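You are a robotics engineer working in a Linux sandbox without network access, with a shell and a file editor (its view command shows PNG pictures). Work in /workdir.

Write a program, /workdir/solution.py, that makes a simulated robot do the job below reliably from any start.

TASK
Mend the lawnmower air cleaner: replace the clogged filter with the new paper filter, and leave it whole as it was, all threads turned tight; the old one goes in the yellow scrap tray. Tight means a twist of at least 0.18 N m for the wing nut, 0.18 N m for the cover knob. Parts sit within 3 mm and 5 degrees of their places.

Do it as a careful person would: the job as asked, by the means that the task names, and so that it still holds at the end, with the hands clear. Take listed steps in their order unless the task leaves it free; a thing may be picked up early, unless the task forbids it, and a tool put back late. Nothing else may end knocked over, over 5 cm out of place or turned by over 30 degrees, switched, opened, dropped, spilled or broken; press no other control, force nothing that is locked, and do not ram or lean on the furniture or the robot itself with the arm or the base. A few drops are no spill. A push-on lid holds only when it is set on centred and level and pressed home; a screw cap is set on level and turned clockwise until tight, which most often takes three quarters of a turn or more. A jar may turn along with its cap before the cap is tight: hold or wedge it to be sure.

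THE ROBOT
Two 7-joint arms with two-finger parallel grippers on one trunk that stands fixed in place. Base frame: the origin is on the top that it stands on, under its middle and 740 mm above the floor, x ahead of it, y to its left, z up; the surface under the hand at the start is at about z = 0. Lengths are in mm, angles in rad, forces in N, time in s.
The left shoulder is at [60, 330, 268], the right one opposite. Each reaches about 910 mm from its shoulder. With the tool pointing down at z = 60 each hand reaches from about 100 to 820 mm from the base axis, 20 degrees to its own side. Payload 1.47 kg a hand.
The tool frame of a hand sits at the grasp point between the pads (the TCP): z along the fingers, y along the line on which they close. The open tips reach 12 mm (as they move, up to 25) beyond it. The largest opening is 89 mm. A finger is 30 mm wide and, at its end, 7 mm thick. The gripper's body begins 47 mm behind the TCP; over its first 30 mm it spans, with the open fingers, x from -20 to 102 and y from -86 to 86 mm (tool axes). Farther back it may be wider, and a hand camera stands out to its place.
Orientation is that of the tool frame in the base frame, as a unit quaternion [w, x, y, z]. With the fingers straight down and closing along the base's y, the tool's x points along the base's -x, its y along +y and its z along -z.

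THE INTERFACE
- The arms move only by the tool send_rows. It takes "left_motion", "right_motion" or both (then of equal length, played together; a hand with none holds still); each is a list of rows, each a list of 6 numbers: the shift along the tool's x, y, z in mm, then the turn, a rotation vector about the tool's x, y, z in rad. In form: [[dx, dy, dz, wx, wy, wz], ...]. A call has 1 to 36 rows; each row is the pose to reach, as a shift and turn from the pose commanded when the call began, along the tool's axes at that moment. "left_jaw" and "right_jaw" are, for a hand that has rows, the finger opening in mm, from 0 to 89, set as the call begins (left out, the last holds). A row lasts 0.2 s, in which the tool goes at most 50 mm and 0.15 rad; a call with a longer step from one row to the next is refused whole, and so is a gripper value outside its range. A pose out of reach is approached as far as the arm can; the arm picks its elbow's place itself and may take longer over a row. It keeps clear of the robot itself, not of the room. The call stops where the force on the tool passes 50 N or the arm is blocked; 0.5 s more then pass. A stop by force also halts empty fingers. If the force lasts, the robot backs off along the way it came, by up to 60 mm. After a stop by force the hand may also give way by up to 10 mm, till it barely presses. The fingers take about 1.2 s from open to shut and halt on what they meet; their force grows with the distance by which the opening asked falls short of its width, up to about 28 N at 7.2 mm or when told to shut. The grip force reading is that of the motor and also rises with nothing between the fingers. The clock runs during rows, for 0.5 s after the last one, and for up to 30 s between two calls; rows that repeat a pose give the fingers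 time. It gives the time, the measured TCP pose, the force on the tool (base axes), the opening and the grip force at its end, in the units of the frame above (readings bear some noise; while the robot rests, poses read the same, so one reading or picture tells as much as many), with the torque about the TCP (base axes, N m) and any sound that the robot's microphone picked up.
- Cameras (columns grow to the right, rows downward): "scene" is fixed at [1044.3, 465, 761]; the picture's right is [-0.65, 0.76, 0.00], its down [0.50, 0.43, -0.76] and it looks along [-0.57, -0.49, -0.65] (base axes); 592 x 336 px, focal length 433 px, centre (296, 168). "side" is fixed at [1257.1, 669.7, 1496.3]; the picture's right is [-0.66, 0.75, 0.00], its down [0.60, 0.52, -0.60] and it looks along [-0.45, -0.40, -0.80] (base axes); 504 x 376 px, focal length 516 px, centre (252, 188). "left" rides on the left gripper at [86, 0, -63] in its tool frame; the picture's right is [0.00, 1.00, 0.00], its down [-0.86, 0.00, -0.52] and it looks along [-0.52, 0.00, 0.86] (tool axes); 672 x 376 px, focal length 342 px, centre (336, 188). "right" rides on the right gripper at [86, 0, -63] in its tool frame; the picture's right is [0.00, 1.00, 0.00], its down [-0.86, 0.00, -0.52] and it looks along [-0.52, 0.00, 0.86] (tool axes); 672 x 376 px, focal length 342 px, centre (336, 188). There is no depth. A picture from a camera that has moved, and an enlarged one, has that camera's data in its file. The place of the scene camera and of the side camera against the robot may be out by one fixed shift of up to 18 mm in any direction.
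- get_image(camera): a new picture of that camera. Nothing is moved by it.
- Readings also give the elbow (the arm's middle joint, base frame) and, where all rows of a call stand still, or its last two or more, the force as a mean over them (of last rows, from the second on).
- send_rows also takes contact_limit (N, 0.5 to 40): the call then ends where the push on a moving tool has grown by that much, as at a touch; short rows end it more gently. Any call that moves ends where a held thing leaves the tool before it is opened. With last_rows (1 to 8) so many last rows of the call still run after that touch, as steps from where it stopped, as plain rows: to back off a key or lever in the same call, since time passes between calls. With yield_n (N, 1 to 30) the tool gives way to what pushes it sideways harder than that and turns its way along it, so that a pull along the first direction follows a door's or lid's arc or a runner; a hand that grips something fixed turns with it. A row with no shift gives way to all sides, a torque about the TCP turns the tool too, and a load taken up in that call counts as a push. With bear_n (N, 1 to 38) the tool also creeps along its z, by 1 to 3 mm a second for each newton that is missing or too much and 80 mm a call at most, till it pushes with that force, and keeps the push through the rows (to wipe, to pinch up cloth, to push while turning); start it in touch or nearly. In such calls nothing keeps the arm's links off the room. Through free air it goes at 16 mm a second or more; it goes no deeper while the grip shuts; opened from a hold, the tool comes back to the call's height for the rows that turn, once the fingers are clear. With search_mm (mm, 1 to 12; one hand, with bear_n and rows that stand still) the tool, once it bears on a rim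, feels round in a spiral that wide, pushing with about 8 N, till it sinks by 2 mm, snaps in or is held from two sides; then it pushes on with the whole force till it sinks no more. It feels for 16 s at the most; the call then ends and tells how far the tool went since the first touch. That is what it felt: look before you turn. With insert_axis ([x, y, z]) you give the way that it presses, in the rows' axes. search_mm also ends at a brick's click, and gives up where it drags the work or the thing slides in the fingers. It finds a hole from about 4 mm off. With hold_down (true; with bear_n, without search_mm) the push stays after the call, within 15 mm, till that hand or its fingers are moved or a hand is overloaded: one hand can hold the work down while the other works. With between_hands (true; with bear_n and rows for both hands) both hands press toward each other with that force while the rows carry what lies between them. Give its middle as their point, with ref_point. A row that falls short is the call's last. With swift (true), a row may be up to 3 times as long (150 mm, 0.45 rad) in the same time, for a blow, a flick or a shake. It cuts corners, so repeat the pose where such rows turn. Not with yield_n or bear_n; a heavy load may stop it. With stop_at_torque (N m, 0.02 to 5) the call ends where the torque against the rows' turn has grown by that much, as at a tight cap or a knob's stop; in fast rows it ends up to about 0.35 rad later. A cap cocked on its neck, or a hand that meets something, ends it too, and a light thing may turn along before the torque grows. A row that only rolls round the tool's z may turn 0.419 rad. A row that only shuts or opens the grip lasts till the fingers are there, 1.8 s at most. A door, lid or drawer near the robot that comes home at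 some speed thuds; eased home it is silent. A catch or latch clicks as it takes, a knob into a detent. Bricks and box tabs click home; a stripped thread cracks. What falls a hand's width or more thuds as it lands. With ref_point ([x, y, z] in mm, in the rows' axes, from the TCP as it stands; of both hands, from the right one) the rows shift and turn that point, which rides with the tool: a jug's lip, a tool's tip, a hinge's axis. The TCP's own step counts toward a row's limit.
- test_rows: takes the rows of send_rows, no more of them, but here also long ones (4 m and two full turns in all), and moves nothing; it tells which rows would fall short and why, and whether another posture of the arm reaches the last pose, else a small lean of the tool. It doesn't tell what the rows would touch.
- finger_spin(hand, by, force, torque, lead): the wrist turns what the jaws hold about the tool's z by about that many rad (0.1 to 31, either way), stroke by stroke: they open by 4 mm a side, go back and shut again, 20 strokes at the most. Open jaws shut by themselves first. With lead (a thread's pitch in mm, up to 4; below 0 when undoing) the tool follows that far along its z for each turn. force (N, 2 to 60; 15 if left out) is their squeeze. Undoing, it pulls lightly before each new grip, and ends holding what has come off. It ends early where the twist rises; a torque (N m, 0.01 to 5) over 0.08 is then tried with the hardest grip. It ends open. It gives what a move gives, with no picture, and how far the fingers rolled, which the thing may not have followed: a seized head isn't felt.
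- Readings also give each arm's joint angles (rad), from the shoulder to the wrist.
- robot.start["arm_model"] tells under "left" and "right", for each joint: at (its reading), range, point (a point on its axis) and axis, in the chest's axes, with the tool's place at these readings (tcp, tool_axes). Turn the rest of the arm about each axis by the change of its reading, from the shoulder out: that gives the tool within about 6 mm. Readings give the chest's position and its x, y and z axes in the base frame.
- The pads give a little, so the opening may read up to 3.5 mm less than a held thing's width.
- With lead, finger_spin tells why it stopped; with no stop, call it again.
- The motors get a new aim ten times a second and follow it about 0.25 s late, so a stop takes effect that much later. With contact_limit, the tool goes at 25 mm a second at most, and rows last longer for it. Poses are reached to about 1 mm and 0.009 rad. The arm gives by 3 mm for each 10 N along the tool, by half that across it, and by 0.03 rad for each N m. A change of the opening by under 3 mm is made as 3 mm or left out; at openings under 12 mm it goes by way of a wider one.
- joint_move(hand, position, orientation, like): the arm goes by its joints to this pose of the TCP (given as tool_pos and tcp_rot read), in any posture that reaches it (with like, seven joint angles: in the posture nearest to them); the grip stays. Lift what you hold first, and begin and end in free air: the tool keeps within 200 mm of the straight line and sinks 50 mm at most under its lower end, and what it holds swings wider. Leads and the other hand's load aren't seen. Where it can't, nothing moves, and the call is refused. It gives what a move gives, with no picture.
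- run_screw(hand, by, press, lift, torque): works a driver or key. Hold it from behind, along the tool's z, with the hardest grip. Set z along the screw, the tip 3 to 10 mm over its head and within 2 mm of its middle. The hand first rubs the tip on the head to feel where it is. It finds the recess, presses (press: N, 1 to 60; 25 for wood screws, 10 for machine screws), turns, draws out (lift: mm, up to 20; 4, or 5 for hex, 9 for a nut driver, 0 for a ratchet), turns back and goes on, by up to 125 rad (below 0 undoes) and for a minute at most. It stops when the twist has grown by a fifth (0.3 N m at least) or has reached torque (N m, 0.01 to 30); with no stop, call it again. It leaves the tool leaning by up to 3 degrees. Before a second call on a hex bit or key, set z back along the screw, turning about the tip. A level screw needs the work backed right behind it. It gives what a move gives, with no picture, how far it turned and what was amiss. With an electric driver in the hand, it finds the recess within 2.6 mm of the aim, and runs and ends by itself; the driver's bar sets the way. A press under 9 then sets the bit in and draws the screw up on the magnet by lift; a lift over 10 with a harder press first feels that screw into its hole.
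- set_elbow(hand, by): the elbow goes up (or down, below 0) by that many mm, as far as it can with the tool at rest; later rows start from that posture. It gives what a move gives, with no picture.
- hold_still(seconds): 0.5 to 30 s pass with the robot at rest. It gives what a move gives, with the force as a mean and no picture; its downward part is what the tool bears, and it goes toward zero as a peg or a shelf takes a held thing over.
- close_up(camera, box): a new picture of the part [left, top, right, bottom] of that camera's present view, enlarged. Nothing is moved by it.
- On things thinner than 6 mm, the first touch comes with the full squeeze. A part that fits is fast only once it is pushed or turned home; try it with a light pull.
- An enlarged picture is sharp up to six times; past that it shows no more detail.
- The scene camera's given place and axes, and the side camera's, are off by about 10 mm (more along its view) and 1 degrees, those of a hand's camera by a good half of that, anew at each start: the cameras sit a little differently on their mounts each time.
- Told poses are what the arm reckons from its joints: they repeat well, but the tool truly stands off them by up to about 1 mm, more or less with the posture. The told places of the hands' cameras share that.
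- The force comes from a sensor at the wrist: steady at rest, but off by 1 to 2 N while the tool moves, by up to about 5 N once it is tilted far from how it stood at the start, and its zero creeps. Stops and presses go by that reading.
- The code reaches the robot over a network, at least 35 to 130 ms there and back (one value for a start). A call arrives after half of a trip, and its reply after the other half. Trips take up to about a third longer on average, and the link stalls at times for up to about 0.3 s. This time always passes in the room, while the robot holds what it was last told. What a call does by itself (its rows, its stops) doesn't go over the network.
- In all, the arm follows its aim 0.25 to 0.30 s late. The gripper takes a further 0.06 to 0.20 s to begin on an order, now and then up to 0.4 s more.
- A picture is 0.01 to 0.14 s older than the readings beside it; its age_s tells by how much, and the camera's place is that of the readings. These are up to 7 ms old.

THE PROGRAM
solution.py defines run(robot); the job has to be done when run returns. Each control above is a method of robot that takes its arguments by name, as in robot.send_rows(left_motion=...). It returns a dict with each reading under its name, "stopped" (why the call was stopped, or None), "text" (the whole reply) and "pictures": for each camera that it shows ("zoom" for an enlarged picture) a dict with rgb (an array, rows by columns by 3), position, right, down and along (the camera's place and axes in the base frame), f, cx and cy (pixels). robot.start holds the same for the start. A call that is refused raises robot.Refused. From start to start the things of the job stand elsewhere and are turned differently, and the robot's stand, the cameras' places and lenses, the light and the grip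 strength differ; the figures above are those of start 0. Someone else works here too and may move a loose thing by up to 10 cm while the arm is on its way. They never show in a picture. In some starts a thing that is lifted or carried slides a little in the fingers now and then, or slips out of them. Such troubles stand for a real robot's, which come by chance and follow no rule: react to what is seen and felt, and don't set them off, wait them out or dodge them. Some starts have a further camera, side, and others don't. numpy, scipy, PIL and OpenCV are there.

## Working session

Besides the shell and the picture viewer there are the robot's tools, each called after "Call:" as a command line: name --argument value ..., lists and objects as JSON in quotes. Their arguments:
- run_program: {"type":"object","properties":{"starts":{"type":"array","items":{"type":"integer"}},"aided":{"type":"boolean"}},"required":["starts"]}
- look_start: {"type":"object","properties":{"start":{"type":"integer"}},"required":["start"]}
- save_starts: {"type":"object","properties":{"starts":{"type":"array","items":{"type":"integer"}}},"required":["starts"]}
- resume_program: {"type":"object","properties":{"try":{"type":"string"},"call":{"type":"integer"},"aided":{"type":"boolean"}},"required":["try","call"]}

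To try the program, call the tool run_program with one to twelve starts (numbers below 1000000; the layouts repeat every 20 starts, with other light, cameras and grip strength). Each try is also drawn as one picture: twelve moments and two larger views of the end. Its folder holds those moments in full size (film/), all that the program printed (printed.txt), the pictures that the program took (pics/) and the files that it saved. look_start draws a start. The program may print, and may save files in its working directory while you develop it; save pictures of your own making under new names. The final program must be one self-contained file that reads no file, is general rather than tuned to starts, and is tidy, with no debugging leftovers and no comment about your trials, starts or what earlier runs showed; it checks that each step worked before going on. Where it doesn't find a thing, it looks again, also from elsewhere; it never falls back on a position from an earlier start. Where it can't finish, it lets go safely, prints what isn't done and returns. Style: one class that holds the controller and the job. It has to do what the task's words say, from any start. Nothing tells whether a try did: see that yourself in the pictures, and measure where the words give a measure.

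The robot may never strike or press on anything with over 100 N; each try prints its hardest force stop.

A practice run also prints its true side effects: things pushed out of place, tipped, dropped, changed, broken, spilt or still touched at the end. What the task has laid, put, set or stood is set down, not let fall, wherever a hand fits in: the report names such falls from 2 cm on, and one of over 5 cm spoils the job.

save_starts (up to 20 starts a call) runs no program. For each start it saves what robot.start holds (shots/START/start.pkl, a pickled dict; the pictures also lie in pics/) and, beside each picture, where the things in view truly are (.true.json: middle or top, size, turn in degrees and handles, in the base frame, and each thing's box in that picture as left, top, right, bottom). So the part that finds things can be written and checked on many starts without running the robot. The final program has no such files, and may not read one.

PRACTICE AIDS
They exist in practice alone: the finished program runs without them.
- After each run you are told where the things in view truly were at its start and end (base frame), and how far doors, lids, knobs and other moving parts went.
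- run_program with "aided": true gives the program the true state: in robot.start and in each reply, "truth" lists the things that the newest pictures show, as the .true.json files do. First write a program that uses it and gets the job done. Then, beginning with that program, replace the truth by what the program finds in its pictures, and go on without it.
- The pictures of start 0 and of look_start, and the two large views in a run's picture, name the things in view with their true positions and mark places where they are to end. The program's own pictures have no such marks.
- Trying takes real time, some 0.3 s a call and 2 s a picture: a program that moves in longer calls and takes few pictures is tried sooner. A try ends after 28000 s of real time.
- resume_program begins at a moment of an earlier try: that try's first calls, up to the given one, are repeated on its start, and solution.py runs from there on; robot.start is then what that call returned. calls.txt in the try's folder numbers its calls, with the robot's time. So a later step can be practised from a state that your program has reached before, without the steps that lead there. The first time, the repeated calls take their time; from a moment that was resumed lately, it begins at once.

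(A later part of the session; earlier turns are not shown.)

```bash
cd /workdir && sed -n 760,1100p job2.py
```

```text
    def fits(self, views, name, groups, tries=1):
        """(likeness, edge fit, pose) of the best matches from groups of seeds."""
        matches = [(likeness, pose) for seeds in groups for likeness, pose in self.match(views, name, seeds, tries)
                   if pose[4] < PERCH or np.linalg.norm((pose - self.places["carburettor"])[:2]) < 30]
        results = []
        for likeness, pose in sorted(matches, key=lambda found: -found[0])[:4 * len(views)]:
            novelty = self.novelty(views, name, pose) if name in PARTS and pose[4] < PERCH else 0
            results.append((likeness / len(views) + novelty, *self.pinpoint(views, name, pose)))
        self.note(name, results)
        return results

    def best(self, results):
        """The best of such fits, as (score, pose)."""
        return max(((likeness + 2 * edges, pose) for likeness, edges, pose in results), key=lambda result: result[0], default=(0, None))

    def detect(self, view, name):
        """The pose of a known thing in a view, or None: first where it was last seen, then anywhere."""
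        views, last = [self.masked(view, name)], self.places[name]
        least = {"nut": (0.15, 0.22), "tray": (0.2, 0.08)}.get(name, (0.2, 0.17))
        headings = np.arange(6) * PI / 6 if name == "nut" and not last[3] else [0]
        there = [[last + [x, y, a, 0, 0] for x, y, _ in block((-0.1, 0, 0.1), (-0.1, 0, 0.1), [0]) * SIZES[name] for a in headings]]
        anywhere = [seeds for spot in self.blobs(views, name)[:8] for seeds in self.seeds(name, spot)]
        for groups in (there, anywhere):
            results = [fit for fit in self.fits(views, name, groups, 2) if fit[0] > least[0] and fit[1] > least[1]]
            if results:
                return self.best(results)[1]
        return None

    def shows_hole(self, views, pose):
        """Whether the knob's upper face has a dark spot in its middle."""
        foot, axes = self.frame("knob", pose)
        face = foot + 18.5 * axes[:, 2]
        grid, depths = face[:2] + np.mgrid[-12:12.1:0.5, -12:12.1:0.5].T, []
        for view in views:
            light = np.log(self.from_above(view, view["rgb"][..., 1].copy(), face[2], grid) + 4)
            spot = cv2.GaussianBlur(light, (0, 0), 2)
            depths.append((cv2.morphologyEx(spot, cv2.MORPH_CLOSE, np.ones((17, 17))) - spot)[18:31, 18:31].max())
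        self.note("hole", np.round(depths, 2))
        return max(depths) > 0.58

    def note(self, *what):
        pass

    def on_stud(self, name):
        """Look whether a part is on the stud: its pose there, or None."""
        views = [self.view_carburettor(roll) for roll in ((-0.8, 0.8) if name == "nut" else [0.0])]
        views = [self.masked(view, name, "carburettor") for view in views]
        seat = np.array([*self.places["carburettor"][:2], 0, 0, PARTS[name]["seat"]])
        if name == "nut":
            found = [self.refine(views, name, seat + (0, 0, heading, 0, height), 1)
                     for heading in np.arange(12) * PI / 12 for height in (0, 7)]
        else:
            poses = [seat + (0, 0, 0, 0, height) for height in range(0, 45, 4)]
            found = [(self.likeness(views[0], SHAPES[name][0], self.pieces(name, pose)), pose) for pose in poses]
        score, pose = max(found, key=lambda result: result[0])
        self.note(name, [(-1, score, pose)])
        return pose if score > {"knob": 0.12, "nut": 0.21}.get(name, 0.28) else None

    def tour(self, near):
        """Yields views of the bench from one place after another, beginning above this one."""
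        stops = []
        for hand in [self.hand] if self.held else HANDS:
            shoulder = self.shoulder[hand][:2]
            out = near[:2] - shoulder
            spots = [shoulder + out * np.clip(1, 300 / np.linalg.norm(out), 560 / np.linalg.norm(out))]
            spots += [shoulder + r * turn(a)[:2, 0] for r in (330, 560) for a in (-0.9, 0, 0.9)]
            stops += [(np.linalg.norm(spot - near[:2]) + 250 * (hand != self.hand), hand, at(spot, 320), roll)
                      for k, spot in enumerate(spots) for roll in ((1.6, -1.6) if k else (1.6, 0, -1.6))]
        for _, hand, p, roll in sorted(stops, key=lambda stop: stop[0]):
            R = self.axes(hand, p, roll)
            if self.strain(hand, p[None], R[None], 89)[0] < 3 and abs(p[1]) < 600:
                self.use(hand)
                self.mind_wrist()
                if self.strain(hand, p[None], R[None], 89)[0] < 3 and self.reaches(p, R, 0):
                    self.hop(p, R, None if self.held else 89)
                    yield self.look()

    def find(self, name):
        """Look from elsewhere for a thing that isn't where it was."""
        for view in self.tour(self.places[name]):
            if self.locate(name, view) is not None:
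                return
        raise RuntimeError(f"the {name} is nowhere to be seen")

    def locate(self, name, view=None):
        """Look for a thing from where the hand is, and note its pose."""
        pose = self.detect(view or self.look(), name)
        if pose is not None:
            self.places[name] = pose
        return pose

    def doubt(self, name):
        self.unsure.setdefault(name, self.aim[self.hand][0])

    def sightings(self, views, name, checked):
        """The (score, pose) of what looks like a lost part in each of these views, but for spots already checked."""
        found = []
        for view in (self.masked(view, name) for view in views):
            spots = [spot for spot in self.blobs([view], name) if np.linalg.norm(spot - self.unsure[name][:2]) < 450
                     and all(np.linalg.norm(spot - other) > 25 for other in checked) and self.novelty([view], name, spot) > -0.1]
            found += [self.best(self.fits([view], name, self.seeds(name, spot))) for spot in spots[:5]]
        return found

    def perched(self, view, name):
        """Sightings of a small part that lies beside the stud, on top of what is on it."""
        perch = max((PARTS[part]["seat"] + PARTS[part]["height"] for part in self.stack if "pitch" not in PARTS[part]), default=BASE)
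        views = [self.masked(view, name, *self.places)]
        spots = [spot for spot in self.blobs(views, name, perch) if np.linalg.norm(spot - self.places["carburettor"][:2]) < 30]
        return [self.best(self.fits(views, name, self.seeds(name, spot, perch))) for spot in spots[:2]]

    def look_around(self, name):
        """Views of a loose part from three sides that are open, as close as there is room."""
        target = at(self.places[name], self.places[name][4] + PARTS[name]["height"] / 2)
        hindered = np.linalg.norm((target - self.aim[OTHER[self.hand]][0])[:2]) < 200
        self.use(min(HANDS, key=lambda hand: abs(self.radius(hand, target) - 420) + (hand != self.hand) * (-400 if hindered else 200)))
        heading, slope, z = block(np.arange(24) * PI / 12, (0.3, 0.6, 0.95), (120, 160, 210, 270)).T
        R = np.array([turn(h) @ DOWN for h in heading])
        rays = slope[:, None] * R[..., 0] + UP
        P = target + rays * (z + 63 - target[2])[:, None] - R @ (86, 0, -63)
        cost = self.strain(self.hand, P, R, 89) + z / 100 + 2 * abs(slope - 0.6) + 5 * (z < target[2] + 100)
        cost += np.maximum(0, np.maximum(130 - np.linalg.norm(P[:, :2], axis=1), -P[:, 0])) / 5  # not behind the mast
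        sight = [self.gaps(target + rise * rays, R, np.zeros((1, 4)), self.columns(name))[1][:, 0] for rise in range(12, 160, 7)]
        cost += np.clip(14 - np.min(sight, axis=0), 0, 25) * 0.8
        views = []
        for _ in range(3):
            option = self.first_in_reach([(cost[i], P[i], R[i]) for i in np.argsort(cost)], 0)
            if option:
                self.hop(*option[1:], 89)
                views.append(self.look())
                cost += 1.5 * (1 + R[..., 0] @ option[2][:, 0]) ** 2 + 3 * (R[..., 0] @ option[2][:, 0] > 0.9)
        return views

    def make_out(self, views, name, rough):
        """The pose of a part near a rough one, from close views; None if it isn't there."""
        perch = rough[4] * (rough[4] >= PERCH)
        views = [self.masked(view, *(self.places if perch else [name])) for view in views]
        spots = [rough[:2]] + [spot for spot in self.blobs(views, name, perch) if 8 < np.linalg.norm(spot - rough[:2]) < 40][:1]
        fits = self.fits(views, name, [seeds for spot in spots for seeds in self.seeds(name, spot, perch)])
        score, pose = self.best(fit for fit in fits if fit[0] > 0.15)
        if score < (0.5 if perch else 0.6):
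            return None
        if name == "knob" and pose[3] < 1:
            pose += self.shows_hole(views, pose) * np.array([0, 0, PI, PI - 2 * pose[3], 0])
        elif name in ("knob", "new filter") and pose[3] == rough[3] == PI / 2:  # on its side, its two ends look alike
            pose[2] += PI * (np.cos((pose - rough)[2]) < 0)
        return pose

    def examine(self, name):
        """Find a part that may have fallen, on the stud or anywhere else, and tell how it lies."""
        self.searches += 1
        last, checked = self.places.pop(name, None), []
        if last is not None and self.searches % 4:
            sightings = [(1.0, last)]
        else:
            checked += [] if last is None else [last[:2]]  # what can never be lifted there is taken for a look-alike
            self.stack, self.astray = [part for part in self.stack if part != name], None
            sightings = self.sightings([self.look()], name, checked)
            self.use(self.main)
            if self.on_stud(name) is not None:
                self.stack.append(name)
                self.astray = name
                del self.unsure[name]
                return
            if "pitch" in PARTS[name]:
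                sightings += self.perched(self.look(), name)
        tour, bar = self.tour(self.unsure[name]), 0.85
        for _ in range(44):
            score, rough = max(sightings, key=lambda sighting: sighting[0], default=(0, None))
            if score < bar:
                sightings += self.sightings(itertools.islice(tour, 1), name, checked)
                bar -= 0.15 * (bar - 0.3)
                continue
            self.places[name] = rough
            views = self.look_around(name)
            pose = self.make_out(views, name, rough) if views else None
            if pose is not None:
                self.places[name] = pose
                del self.unsure[name]
                return
            del self.places[name]
            checked.append(rough[:2])
            bar += 0.08
            sightings += [(score - np.linalg.norm((pose - rough)[:2]) / 1500, pose) for score, pose in self.sightings(views, name, checked)]
            sightings = [other for other in sightings if np.linalg.norm((other[1] - rough)[:2]) > 25]
        raise RuntimeError(f"the {name} is nowhere to be seen")

    def look_at_stud(self, z, roll, aside):
        """Take a picture from height z beside the stud, on whichever side has more room."""
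        hand, p = self.hand, at(self.places["carburettor"], z)
        R = self.axes(hand, p, roll)
        P = p - 12 * R[:, 0] + np.outer((aside, -aside), R[:, 1])
        self.hop(P[np.argmin(self.strain(hand, P, np.array([R, R]), 89) + abs(self.radius(hand, P) - 420) / 100)], R)
        return self.look()

    def view_carburettor(self, roll=0.0):
        """Look at the carburettor from close by, past whatever is held, and note where its stud is."""
        hand = self.hand
        height, aside = (self.grip[0][2], PARTS[self.held]["radius"] + 35) if self.held else (35, 0)
        for trial in range(5):
            self.use(hand)
            view = self.look_at_stud(STUD_TOP + 25 + height, 1.0 - np.sign(roll) if trial % 2 else roll, aside)
            last, pose = self.places["carburettor"], self.detect(view, "carburettor")
            if pose is None and trial and self.stack and not self.held:  # its topmost part may have been knocked askew
                self.astray = self.stack[-1]
                pose = self.detect(view, "carburettor")
            if pose is None:
                if trial % 2:
                    self.find("carburettor")
                continue
            moved = np.linalg.norm((pose - last)[:2])
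            self.places["carburettor"] = pose if moved > 1.2 + 7 * self.stack_in_doubt() else np.append(0.7 * last[:2] + 0.3 * pose[:2], pose[2:])
            if moved < 15:
                return view
        raise RuntimeError("the carburettor could not be located")

    def survey(self):
        """Find the things, choose the hand that works on the stud, and calibrate the hands' cameras."""
        views = [self.view(self.robot.start["pictures"][hand], hand) for hand in HANDS]
        for self.hand, side in zip(HANDS, (1, -1)):  # unwinding the last joint draws the elbow in, away from any wall
            p, R = self.aim[self.hand]
            self.play([(p, R @ turn(side * self.state[self.hand + "_joint angles"][6]))], 89)
        for x, y, roll in ((270, 250, 1.9), (420, 200, 0.8), (250, 200, -0.8)):
            for self.hand, side in zip(HANDS, (1, -1)):
                p = np.array([x, side * y, 430.0])
                self.travel([p], self.axes(self.hand, p, -side * roll), 89)
            views += [self.view(self.order("get_image", camera=hand)["pictures"][hand], hand) for hand in HANDS]
            if self.place_all(views):
                break
        for name in ("carburettor", "tray", "new filter"):
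            if name not in self.places:
                raise RuntimeError(f"the {name} is nowhere to be seen")

        def awkwardness(hand):
            stud, part, tray = (self.tilt_for(hand, p) for p in (at(self.places["carburettor"], 290), at(self.places["new filter"], 100),
                                                                 self.tray_spot(hand) + 160 * UP))
            crowded = self.radius(OTHER[hand], self.places["carburettor"]) < 265
            return (1000 * (stud != 0) + 700 * crowded + 300 * (part != 0) + (300 if tray is None else 200 * tray)
                    + 0.3 * abs(self.radius(hand, self.places["carburettor"]) - 420))

        self.main = min(HANDS, key=awkwardness)
        self.hand = other = OTHER[self.main]
        self.use(self.main)
        close = self.calibrate()
        self.tell_ends(close)
        self.refine([self.masked(view, "carburettor") for view in views if view["hand"] == other],
                    "carburettor", self.places["carburettor"], 0.001, calibrate=True)
        self.place_all(views, ("leaflet", "tray", "new filter"))
        self.first_views = [self.masked(view) for view in views + close]
        self.wood = sum(self.from_above(view, view["maps"]["wood"], 0, BENCH) for view in self.first_views)

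    def place_all(self, views, names=("leaflet", "carburettor", "tray", "new filter")):
        """Place things roughly from several wide views; returns whether all were seen."""
        for name in names:
            masked = [self.masked(view, name) for view in views]
            seeds = [seed for spot in self.blobs(masked, name)[:6] for seed in self.seeds(name, spot)[0]]
            seeds += [self.places[name]] if name in self.places else []
            matches = self.match(masked, name, seeds, 20 if name == "leaflet" else 8)
            self.note(name, [(m[0], sum(o[0] > m[0] - 0.1 for o in matches), m[1]) for m in matches[:1]])
            if matches and matches[0][0] > (0.25 if name in PARTS else 0.55):
                self.places[name] = matches[0][1]
                if name == "leaflet":
                    self.place_wall([self.masked(view) for view in views])
        return all(name in self.places for name in names)

    def place_wall(self, views):
        """The wall is behind the leaflet, on the straight line at which the bench ends."""
        pose, lines = self.places["leaflet"], []
        along, behind = np.meshgrid(np.arange(-800, 800, 10.0), np.arange(110, 210, 2.0))
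        clear = [cv2.erode(view["seen"], np.ones((19, 19))) for view in views]
        for R in map(turn, pose[2] + np.arange(-0.26, 0.26, 0.01)):
            grid, darkening = pose[:2] + np.stack([along, behind], axis=-1) @ R[:2, :2].T, 0
            for view, seen in zip(views, clear):
                light = np.log(self.from_above(view, view["rgb"], 0, grid)[..., 1] + 4)
                valid = cv2.erode(self.from_above(view, seen, 0, grid), np.ones((9, 3)))[2:-2]
                darkening = darkening + (np.clip(light[:-4] - light[4:] - 0.15, 0, 0.5) * valid).sum(axis=1)
            lines.append((darkening.max(), R[:2, 1], pose[:2] @ R[:2, 1] + behind[2 + darkening.argmax(), 0]))
        self.wall = max(lines, key=lambda line: line[0])[1:]
        self.note("wall", self.wall)

    def calibrate(self):
        """View the carburettor from four sides and solve for its stud and the camera's mount together."""
        for _ in range(3):
            views = [self.look_at_stud(*place) for place in ((240, 1.8, 0), (235, 0.6, 45), (295, -0.6, 70), (235, -1.8, 30))]
            masked = [self.masked(view, "carburettor") for view in views]
            _, pose = self.refine(masked, "carburettor", self.places["carburettor"], calibrate=True)
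            checks = [self.refine([view], "carburettor", pose) for view in masked]
            self.note("calibration", [(0, *check) for check in checks])
            if all(edges > 0.15 and np.linalg.norm((own - pose)[:2]) < 1.5 for edges, own in checks):
                self.places["carburettor"] = pose
                return views
            self.mount[self.hand] = np.zeros(6)
            self.place_all(views[-1:], ["carburettor"])
        raise RuntimeError("the camera could not be calibrated")

    def tell_ends(self, views):
        """Point the carburettor's heading at the end of its plate that bears the bright barrel."""
        pose = self.places["carburettor"]
        barrel = (block(np.arange(46, 70, 2), np.arange(-10, 11, 2), [0]) @ turn(pose[2]).T)[None, :, :2]
        ahead, behind = (sum(np.maximum(0, self.from_above(view, view["maps"]["grey"], 55, pose[:2] + end * barrel)).sum()
                             for view in views) for end in (1, -1))
        pose[2] += PI * (behind > ahead)

    # ---- Handling

    def pinches(self, name, pose, wanted):
        """Yields (cost, position, orientation, width, whether it is the grip wanted, foot, axes) for a part at this pose.

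        The hand may lean about the line on which its jaws close, and take the part with the middle or an edge of its pads.
        """
        foot, axes = self.frame(name, pose)
        for k, (lines, height, width) in enumerate(GRIPS[name]):
            for y, lean in itertools.product(lines @ axes.T, {wanted, -0.75, -0.55, -0.3, 0, 0.3, 0.6, 0.95, 1.15}):
                if abs(y[2]) > 0.5:
                    continue
                y = y * (1, 1, name != "nut")
                R = turn(np.arctan2(-y[0], y[1])) @ cv2.Rodrigues(np.arcsin(y[2]) * np.eye(3)[0])[0] @ turn(0, PI + lean)
                (x_up, y_up, z_up), (across, _, along) = R[2].round(6), axes[:, 2] @ R
                neck = name == "cover" and k == 0
                if z_up > -0.4 or neck and along > 0.01:
                    continue
                pinch = foot + axes[:, 2] * (64 - 12 * along + 15 * abs(across) if neck else height)
                tilt = np.arctan2(across, -along)
                left_over = np.arccos(min(1, np.hypot(across, along)) * np.cos(tilt - np.clip(tilt, -0.62, 1.05)))
                for edge in [0] if neck else (0, 10, -10):
                    true = k == 0 and not pose[3] and lean == wanted and not edge
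                    room = pinch[2] - pose[4] - (CLEAR if true else 1.2) - 15 * abs(x_up) - edge * x_up - abs(y_up) * (width / 2 + 17)
                    depth = min(12 if width < 60 else 20, room / -z_up)
                    if depth > 1.6:
                        cost = 4 * (not true) + 0.5 * k + 3 * abs(y_up) + 0.15 * abs(edge) + 0.3 * max(0, 8 - depth)
                        cost += 5 * left_over + 4 * (left_over > TOPPLE)
                        yield cost, pinch - R @ (edge, 0, FINGER - depth), R, width, true, foot, axes

    def grasps(self, hand, name, pose, wanted):
        """(cost, position, orientation, opening, whether it is the grip wanted, foot, axes) for this hand, best first."""
        cost, P, R, widths, *rest = map(np.array, zip(*self.pinches(name, pose, wanted)))
        cost += max(0, self.regrips - 2) * np.random.default_rng(self.regrips).uniform(0.5, 1.5, len(cost)) * ~rest[0]
        if name in self.released:
            cost -= 0.3 * (np.einsum("nij,ij->n", R, self.released[name]) > 2.98)
        options = []
        for width in np.unique(widths):
```

```bash
cd /workdir && sed -n 1100,1440p job2.py; cat dbg2.py
```

```text
        for width in np.unique(widths):
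            these = np.flatnonzero(widths == width)
            for opening in {min(89, width + 20), width + 9}:
                total = cost[these] + 0.25 * (width + 20 - opening) + self.strain(hand, P[these], R[these], opening, name)
                options += [(value, P[i], R[i], opening, *(column[i] for column in rest)) for value, i in zip(total, these)]
        return sorted(options, key=lambda option: option[0])

    def first_in_reach(self, options, back):
        """The first of these (cost, position, orientation, ...) that the arm can get to from `back` mm short of it, or None."""
        self.mind_wrist()
        for _ in range(20):
            if not options or options[0][0] > 70:
                break
            p, R = options[0][1:3]
            if self.reaches(p, R, back):
                return options[0]
            self.missed.append((p, R))
            options = [option for option in options if np.linalg.norm(option[1] - p) > 60 or (option[2] * R).sum() < 2.92]
        self.go_home()
        return None

    def shut(self, name, foot, axes, true=True):
        width, part = self.jaws(0), PARTS[name]
        if abs(width - part["width"]) > 3 if true else width < 8:
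            self.doubt(name)
            raise RuntimeError(f"the grip missed the {name}")
        p, R = self.tool(self.hand)
        foot, axes = R.T @ (foot - p), R.T @ axes
        foot[1] = -axes[1, 2] * part["height"] / 2
        self.held, self.grip, self.width, self.true_grip = name, (foot, axes), width, true

    def pick(self, name, wanted, just_examined):
        """Pick up a part that is not screwed on, looking once more just before the hand goes in."""
        hand, on_stud = self.hand, name in self.stack
        for _ in range(6):
            pose = self.on_stud(name) if on_stud else self.places[name]
            if pose is None:
                return self.doubt(name)
            option = self.first_in_reach(self.grasps(hand, name, pose, wanted), 45)
            if option is None:
                self.doubt(name)
                raise RuntimeError(f"no way of reaching the {name} was found")
            _, p, R, opening, true, foot, axes = option
            if not true and not pose[3]:
                self.shun(pose)
            self.hop(p - 45 * R[:, 2], R, opening)
            self.released[name] = R
            now = pose if on_stud or just_examined and not true else self.locate(name)
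            if now is None and not just_examined:
                return self.doubt(name)
            if now is None or name == self.astray:
                now, true = pose, False
            turned = 0 if self.round(name, now) else abs(wrap(2 * (now - pose)[2])) / 2
            if np.linalg.norm((now - pose)[[0, 1, 4]]) < 4.5 and turned < 0.12:
                break
        else:
            true = False
        p, foot = p + at(now - pose, 0), foot + at(now - pose, 0)
        self.travel([p - 45 * R[:, 2]])
        self.missed.append((p, R))
        if self.slide(p, 6, 3) and np.linalg.norm(self.aim[hand][0] - p) > (2 if true else 12):
            if not on_stud:
                self.doubt(name)
            raise RuntimeError(f"the fingers touched something on the way to the {name}")
        self.shut(name, foot, axes, true)
        self.lift(on_stud)

    def lift(self, off_stud):
        """Draw the gripped part out: gently until it is known to be free, then straight off the stud or back the way the hand came."""
        name, (p, R) = self.held, self.aim[self.hand]
        out = UP if off_stud else -R[:, 2]
        if all(self.slide(p + 10 * out, 8) for _ in range(1 if off_stud else 2)):
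            self.held = None
            self.doubt(name)
            raise RuntimeError(f"the {name} is stuck")
        self.stack = [part for part in self.stack if part != name]
        self.places.pop(name, None)
        self.missed, self.searches, self.astray = [], 0, None
        if off_stud:
            self.travel([at(p, max(p[2] + 10, STUD_TOP + 16 + np.linalg.norm(self.grip[0])))], step=13)
        elif out[2] < 0.99:
            self.travel([p + 45 * out], step=13)

    def set_down(self, spots):
        """Set the held part down on the best of these (cost, place) pairs, as near upright as the grip allows."""
        name, part, (foot, axes) = self.held, PARTS[self.held], self.grip
        hull = foot + CORNERS[name] @ axes.T
        outline = np.vstack([hull, block((-15, 15), [0], [26 - 13 * (self.width / 89) ** 3])])
        tilt, upright, found = np.arctan2(axes[0, 2], -axes[2, 2]), axes[2, 2] < -0.81, []
        for lean in [tilt] if upright else {np.clip(tilt, -0.62, 1.3), -0.55, -0.4, 0, 0.6, 0.8, 0.95, 1.05, 1.2}:
            for R in (turn(heading, PI + lean) for heading in np.arange(24) * PI / 12):
                reach = at(R @ (foot + axes[:, 2] * part["height"] / 2), (outline @ R[2]).min())
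                left_over = np.arccos(min(1, R[2] @ axes[:, 2]))
                found += [(spot - reach, R, extra + 8 * left_over + 4 * (left_over > TOPPLE), spot) for extra, spot in spots]
        P, R, extra, places = map(np.array, zip(*found))
        opening = min(89, max(part["opening"], self.width + 14))
        cost = self.strain(self.hand, P, R, opening, name) + extra
        options = [(cost[i], P[i], R[i], places[i]) for i in np.argsort(cost)]
        option = self.first_in_reach(options, 20) if options[0][2][2, 2] > -0.99 else options[0]
        if option is None:
            raise RuntimeError(f"no way of setting the {name} down was found")
        _, p, R, spot = option
        self.hop(p + 24 * UP, R)
        early = 24 if name in self.unsure else 12  # it may have slid down in the fingers
        if not self.slide(p - 14 * UP, 3, 1.5) or self.aim[self.hand][0][2] > p[2] + early:
            self.shun(spot)
            raise RuntimeError(f"the {name} found no footing")
        self.jaws(opening)
        self.held, self.released[name] = None, R
        x, y, _ = R @ axes[:, 0 if upright else 2]
        self.places[name] = np.array([*spot[:2], np.arctan2(y, x), PI / 2 * (R[2] @ axes[:, 2] < 0.7), spot[2]])
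        self.travel([self.aim[self.hand][0] + 3 * UP - 75 * R[:, 2]], step=25)
        if not upright or name in self.unsure or self.locate(name) is None:
            self.unsure[name] = spot

    def unscrew(self, name):
        """Turn a threaded part off stroke by stroke, trying after each whether it lifts."""
        part, hand = PARTS[name], self.hand
        pose = self.on_stud(name)
        if pose is None:
            return self.doubt(name)
        stud, start, end = self.places["carburettor"], 2.3, -2.3
        if name == "nut":
            start, end = wrap(2 * (self.azimuth(hand, stud) - pose[2] - PI / 2 - 0.8)) / 2 + 0.8, -PI / 2
        z = part["seat"] + CLEAR + FINGER
        self.travel([at(stud, STUD_TOP + 40)], self.axes(hand, at(stud, z), start), part["opening"])
        unloaded = self.state[hand + "_wrist_force"][2]
        if self.slide(at(stud, z), 6):
            raise RuntimeError(f"the fingers touched something on the way to the {name}")
        for stroke in range(30):
            self.shut(name, at(stud, z - CLEAR - FINGER), self.aim[hand][1] @ DOWN @ turn(PI / 2))
            if name == self.astray and not stroke and not self.slide(at(stud, z + 9), 5):
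                return self.lift(True)
            z += part["pitch"] * (start - end) / (2 * PI)
            poses = self.twist(z, end, 0.38 if stroke else 0.2)
            stop = self.play(poses + [(poses[-1][0] + 2 * UP, poses[-1][1])] * 3)
            if stop:
                raise RuntimeError(stop)
            if self.state[hand + "_mean force"][2] - unloaded > -1.8 and not self.slide(at(stud, z + 9), 5):
                return self.lift(True)
            start, self.held = -end, None
            self.play([(at(stud, z), self.aim[hand][1])] * 3 + self.twist(z, start), part["opening"])
        raise RuntimeError(f"the {name} does not come off its thread")

    def put_on_stud(self, roll):
        """Lower the held part over the stud, feeling for the hole if it stops early."""
        name, part, hand = self.held, PARTS[self.held], self.hand
        self.view_carburettor(roll)
        if abs(self.state[hand + "_gripper_width"] - part["width"]) > 3:
            raise RuntimeError(f"the {name} has shifted in the fingers")
        R = self.axes(hand, at(self.places["carburettor"], 0), roll)
        seated = at(self.places["carburettor"], part["seat"] + part["rest"]) - R @ self.grip[0]
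        above = at(seated, STUD_TOP + 9 + self.grip[0][2])
        self.travel([at(above, self.aim[hand][0][2]), above], R)
        for _ in range(3):
            self.slide(seated - 7 * UP, 4, 2 if "pitch" in part else 5)
            if self.aim[hand][0][2] < seated[2] + 2.5:
                break
            self.play([self.aim[hand]] * 2, bear_n=6, search_mm=5)
            self.aim[hand] = self.tool(hand)
            if self.aim[hand][0][2] < seated[2] + 6.5:
                break
        self.note("rests", self.aim[hand][0] - seated)
        if not -4 < self.aim[hand][0][2] - seated[2] < 6.5:
            raise RuntimeError(f"the {name} did not go down onto its seat")
        self.stack.append(name)

    def screw(self):
        """Start the held part on its thread, run it down stroke by stroke and tighten it."""
        part, hand = PARTS[self.held], self.hand
        winged = self.held == "nut"
        end, home = PI / 2 if winged else 2.2, part["seat"] + CLEAR + FINGER
        self.play(self.twist(self.aim[hand][0][2], end, 0.3), bear_n=4)
        if not self.slide(self.aim[hand][0] + 9 * UP, 5, 2):
            raise RuntimeError(f"the {self.stack.pop()} did not catch its thread")
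        z = home + 5.5 * part["pitch"]
        for _ in range(30):
            roll = self.roll(hand, *self.aim[hand])
            start = roll - PI * np.floor((roll + 2.4) / PI) if winged else -end
            self.play([self.aim[hand]] * 3 + self.twist(z, start), part["opening"])
            unloaded, torques = self.state[hand + "_ft_torque"][2], [0, 0]
            if abs(self.jaws(0) - part["width"]) > 3:
                raise RuntimeError(f"the grip missed the {self.held}")
            z = max(z - part["pitch"] * (end - start) / (2 * PI), home)
            if not self.play(self.twist(z, end, 0.3), stop_at_torque=0.13):
                continue
            if z > home + 1.5 * part["pitch"]:
                raise RuntimeError(f"the {self.held} binds before it is down")
            while self.roll(hand, *self.aim[hand]) < 2.6:
                if self.play(self.twist(z, self.roll(hand, *self.aim[hand]) + 0.05)):
                    break
                torques.append(self.state[hand + "_ft_torque"][2] - unloaded)
                if np.mean(torques[-3:]) > TIGHT:  # single readings chatter
                    return self.note("tight", np.round(torques[-3:], 2))
        raise RuntimeError(f"the {self.held} does not get tight")

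    def recover(self):
        """After a mishap: set down what is still held, or else let go and back away."""
        name, hand = self.held, self.hand
        if name and name not in self.stack:
            self.doubt(name)
            self.width = self.jaws(0)
            if self.width > 8:
                if np.linalg.norm(self.aim[hand][0][:2] - self.places["carburettor"][:2]) < 30:
                    self.lift(True)
                return self.set_down(self.free_spots(name, {hand, self.main}))
            self.places.pop(name, None)
            self.order("hold_still", seconds=4)
        self.held = None
        width = self.state[hand + "_gripper_width"]
        if self.squeezing and width > 8:
            self.jaws(max(46, min(89, width + 16)))
        p, R = self.aim[hand]
        if p[2] < 215:
            self.play([(p - back * R[:, 2], R) for back in range(10, 70, 10)], contact_limit=10)
        if self.squeezing:
            self.jaws(46)

    # ---- The job

    def fetch(self, name, hand, tilt=0.0):
        """Get a part upright into this hand with this tilt, by way of the bench and the other hand if need be."""
        for self.regrips in range(10):
            doubtful = sorted(self.unsure)
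            for part in doubtful:
                self.examine(part)
            if name in self.stack:
                self.use(self.main)
            else:
                self.use(min(HANDS, key=lambda h: self.grasps(h, name, self.places[name], tilt)[0][0] + 6 * (h != hand) + (h != self.hand)))
            if name in self.stack and "pitch" in PARTS[name]:
                self.unscrew(name)
            else:
                self.pick(name, tilt if self.hand == hand else 0.0, name in doubtful)
            if self.held:
                if self.hand == hand and self.true_grip:
                    return
                self.set_down(self.free_spots(name, {hand, self.hand}))
        raise RuntimeError(f"the {name} could not be taken properly")

    def remove(self, name):
        self.fetch(name, self.main)
        self.set_down(self.free_spots(name, [self.main]))

    def tray_spot(self, hand):
        """The tray's middle, or a little beside it if that is too near the hand's own shoulder."""
        tray = self.places["tray"]
        shifts = block(np.arange(-32, 33, 4), (-8, -4, 0, 4, 8), [4]) @ turn(tray[2]).T
        spots = at(tray, 0) + shifts
        return spots[np.argmin(np.linalg.norm(shifts, axis=1) + 5 * np.maximum(0, 208 - self.radius(hand, spots)))]

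    def scrap(self, name):
        tilts = {hand: self.tilt_for(hand, self.tray_spot(hand) + 160 * UP) for hand in (self.main, OTHER[self.main])}
        hand = next((hand for hand in tilts if tilts[hand] is not None), None)
        if hand is None:
            raise RuntimeError("the tray is out of reach")
        self.fetch(name, hand, tilts[hand])
        p = self.tray_spot(hand) + 140 * UP
        self.hop(p, self.axes(hand, p, 0.0, turn(self.azimuth(hand, p), -tilts[hand]) @ -UP))
        if self.locate("tray") is None:
            self.find("tray")
        self.set_down([(0, self.tray_spot(hand))])
        if name in self.unsure:
            self.examine(name)
        tray, pose = self.places["tray"], self.places[name]
        if (abs((pose - tray)[:2] @ turn(tray[2])[:2, :2]) > (50, 30)).any():
            raise RuntimeError(f"the {name} is not in the tray")

    def fit(self, name):
        part = PARTS[name]
        if name in self.unsure and name not in self.places:
            self.examine(name)
        if name in self.stack:
            self.remove(name)
        self.fetch(name, self.main)
        self.put_on_stud(-2.2 if "pitch" in part else 0.0)
        if "pitch" in part:
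            self.screw()
        self.jaws(part["opening"])
        self.held = None
        self.travel([at(self.aim[self.hand][0], STUD_TOP + 60)])
        if "pitch" not in part:
            pose = self.on_stud(name)
            if pose is None or pose[4] > part["seat"] + 4:
                raise RuntimeError(f"the {name} is not seen on its seat")

    def finish(self):
        if self.held:
            self.recover()
        p = self.aim[self.hand][0]
        self.travel([at(p, max(p[2], 290))], jaw=89)

    def let_go(self):
        """Lower what is held until it bears on something, and leave it there."""
        p = self.aim[self.hand][0]
        self.slide(at(p, 20), 3)
        self.jaws(PARTS[self.held]["opening"])
        self.held = None
        self.slide(at(p, max(p[2], STUD_TOP + 60)), 10)

    def attempt(self, step, *arguments):
        for trial in range(10):
            try:
                if trial:
                    self.recover()
                return step(*arguments)
            except (RuntimeError, self.robot.Refused) as error:
                trouble = str(error)
                print(f"Trouble: {trouble}.")
        raise RuntimeError(trouble)

    def run(self):
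        steps = [("find the things", self.survey)]
        steps += [(f"take off the {name}", self.remove, name) for name in ("knob", "cover", "nut")]
        steps += [("put the old filter in the tray", self.scrap, "old filter")]
        steps += [(f"fit the {name}", self.fit, name) for name in ("new filter", "nut", "cover", "knob")]
        try:
            while steps:
                self.attempt(*steps[0][1:])
                steps.pop(0)
            print("The new filter is fitted, both threads are tight and the old filter is in the tray.")
        except RuntimeError:
            print("Not done: " + ", ".join(step[0] for step in steps) + ".")
        try:
            self.attempt(self.finish)
        except RuntimeError:
            print("The hand could not be put away.")
            if self.held:
                with contextlib.suppress(RuntimeError, self.robot.Refused):
                    self.let_go()


def run(robot):
    Job(robot).run()


import pickle, traceback, time
NAMES={'knob':'cover knob','cover':'air filter cover','nut':'wing nut','old filter':'clogged filter','new filter':'paper filter','carburettor':'mower carburettor','tray':'yellow scrap tray','leaflet':'leaflet'}
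SKIP=('play','order','run','<module>','_run_module_as_main','_run_code','attempt','f','wrapped')
QUIET=False
class Spy:
    def __init__(s,robot):
        s.r=robot; s.start=robot.start; s.Refused=robot.Refused; s.truth={}; s.n=0; s.f=open('trace.txt','w'); s.job=None; s.pics=[]; s.last={}; s.t=0
        s.take(robot.start)
        for k,p in robot.start['pictures'].items(): s.keep('start '+k,p,robot.start)
    def keep(s,tag,p,state):
        q=dict(p); q['rgb']=cv2.imencode('.png',p['rgb'])[1]; j=s.job
        s.pics.append(dict(tag=tag,n=s.n,pic=q,truth=dict(s.truth),now=list(s.now),held=j and j.held,hand=j and j.hand,state={k:v for k,v in state.items() if k not in ('pictures','truth','text')},
             job=j and {k:pickle.loads(pickle.dumps(getattr(j,k))) for k in ('mount','main','hand','stack','places','unsure','held','grip','aim','wall','astray')}))
    def take(s,r):
        s.now={}
        for t in r.get('truth') or []:
            for k,v in NAMES.items():
                if t['name']==v and ('centre' in t or k not in s.now):
                    s.now[k]=s.truth[k]=t
    def __getattr__(s,name):
        def f(**k):
            j=s.job; h=j.hand
            fr=[x.name for x in traceback.extract_stack()[:-1] if x.name not in SKIP][-4:]
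            try: r=getattr(s.r,name)(**k)
            except s.Refused as e:
                print('REFUSED',name,'/'.join(fr),e,file=s.f,flush=True); raise
            s.n+=1; s.t=r.get('time',s.t); s.take(r)
            if name in ('get_image','close_up'):
                for c,p in r['pictures'].items(): s.keep('/'.join(fr),p,{**j.state,**r})
            if h+'_tool_pos' in r:
                p=np.array(r[h+'_tool_pos']); w,x,y,z=r[h+'_tcp_rot']; R=Rotation.from_quat([x,y,z,w]).as_matrix()
                inh=''
                if j.held in s.now:
                    t=s.now[j.held]; inh=f" in-hand {np.round(R.T@(np.array(t['centre'])-p),0)} tilt {t['tilt']} yaw {t['yaw']}"
                    q=R.T@(np.array(t['centre'])-p); old=s.last.get('inhand')
                    if old and old[0]==j.held and name=='send_rows' and j.held not in j.stack and abs(q-old[1]).max()>2.2 and not QUIET: print('   SLID',j.held,np.round(old[1]),np.round(q),'w',r[h+'_gripper_width'],'call',s.n,r['time'],'/'.join(fr))
                    s.last['inhand']=(j.held,q)
                elif not j.held: s.last['inhand']=None
                print(s.n,r.get('time'),name,h[0],'/'.join(fr),p,'lean',round(float(np.arccos(np.clip(-R[2,2],-1,1))),2),'q',np.round(r[h+'_joint angles'][4:],1),'elb',np.round(r[h+'_elbow']),'F',r[h+'_wrist_force'],'Tz',r[h+'_ft_torque'][2],'w',r[h+'_gripper_width'],j.held,inh,(r['stopped'] or '')[:150],[l for l in r['text'].split('\n') if not l.startswith(('time','left_','right_','chest','left j','right j','stopped','hardest','stops so'))] or '',file=s.f,flush=True)
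            else: print(s.n,name,'/'.join(fr),r.get('text','')[:200],file=s.f,flush=True)
            for k_,t in s.now.items():
                c=np.array(t.get('centre',t.get('top')))
                if k_ in s.last and k_!=j.held and np.linalg.norm((c-s.last[k_])[:2])>4 and k_!=getattr(s,'was',None): QUIET or print('   MOVED',k_,s.last[k_],'->',c,t.get('tilt'),'call',s.n,'/'.join(fr)); print('   MOVED',k_,s.last[k_],c,file=s.f)
                s.last[k_]=c
            s.was=j.held
            return r
        return f
class Watched(Job):
    def note(s,what,x):
        if isinstance(x,list):
            t=s.robot.truth.get({'calibration':'carburettor','nut on stud':'nut'}.get(what,what))
            c=np.array(t.get('centre',t.get('top')))[:2] if t else np.zeros(2)
            x=' | '.join(f"{a:.2f} {b:.2f} d{np.round(p[:2]-c,1)} h{np.degrees(p[2]):.0f}/{t and t['yaw']} tip{p[3]:.1f} z{p[4]:.0f}" for a,b,p in x)
        print('   NOTE',what,x,file=s.robot.f,flush=True)
    def attempt(s,step,*a):
        print('STEP',step.__name__,a,file=s.robot.f,flush=True)
        def wrapped(*b):
            try: return step(*b)
            except (RuntimeError,s.robot.Refused) as e:
                print('  at call',s.robot.n,'/'.join(x.name for x in traceback.extract_tb(e.__traceback__) if x.name not in SKIP),end=' '); print('TROUBLE',e,file=s.robot.f,flush=True); raise
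        return Job.attempt(s,wrapped,*a)
    def recover(s):
        try: return Job.recover(s)
        except (RuntimeError,s.robot.Refused) as e:
            print('  at call',s.robot.n,'/'.join(x.name for x in traceback.extract_tb(e.__traceback__) if x.name not in SKIP),end=' '); print('TROUBLE',e,file=s.robot.f,flush=True); raise
def run(robot):
    spy=Spy(robot); job=Watched(spy); spy.job=job; t0=time.process_time()
    try: job.run()
    except Exception as e:
        print('CRASH',spy.n,repr(e)[:200],[(x.name,x.lineno) for x in traceback.extract_tb(e.__traceback__)])
    print('main',job.main,'calls',spy.n,'sim',spy.t,'cpu',round(time.process_time()-t0))
    pickle.dump(spy.pics,open('pics.pkl','wb'))
```

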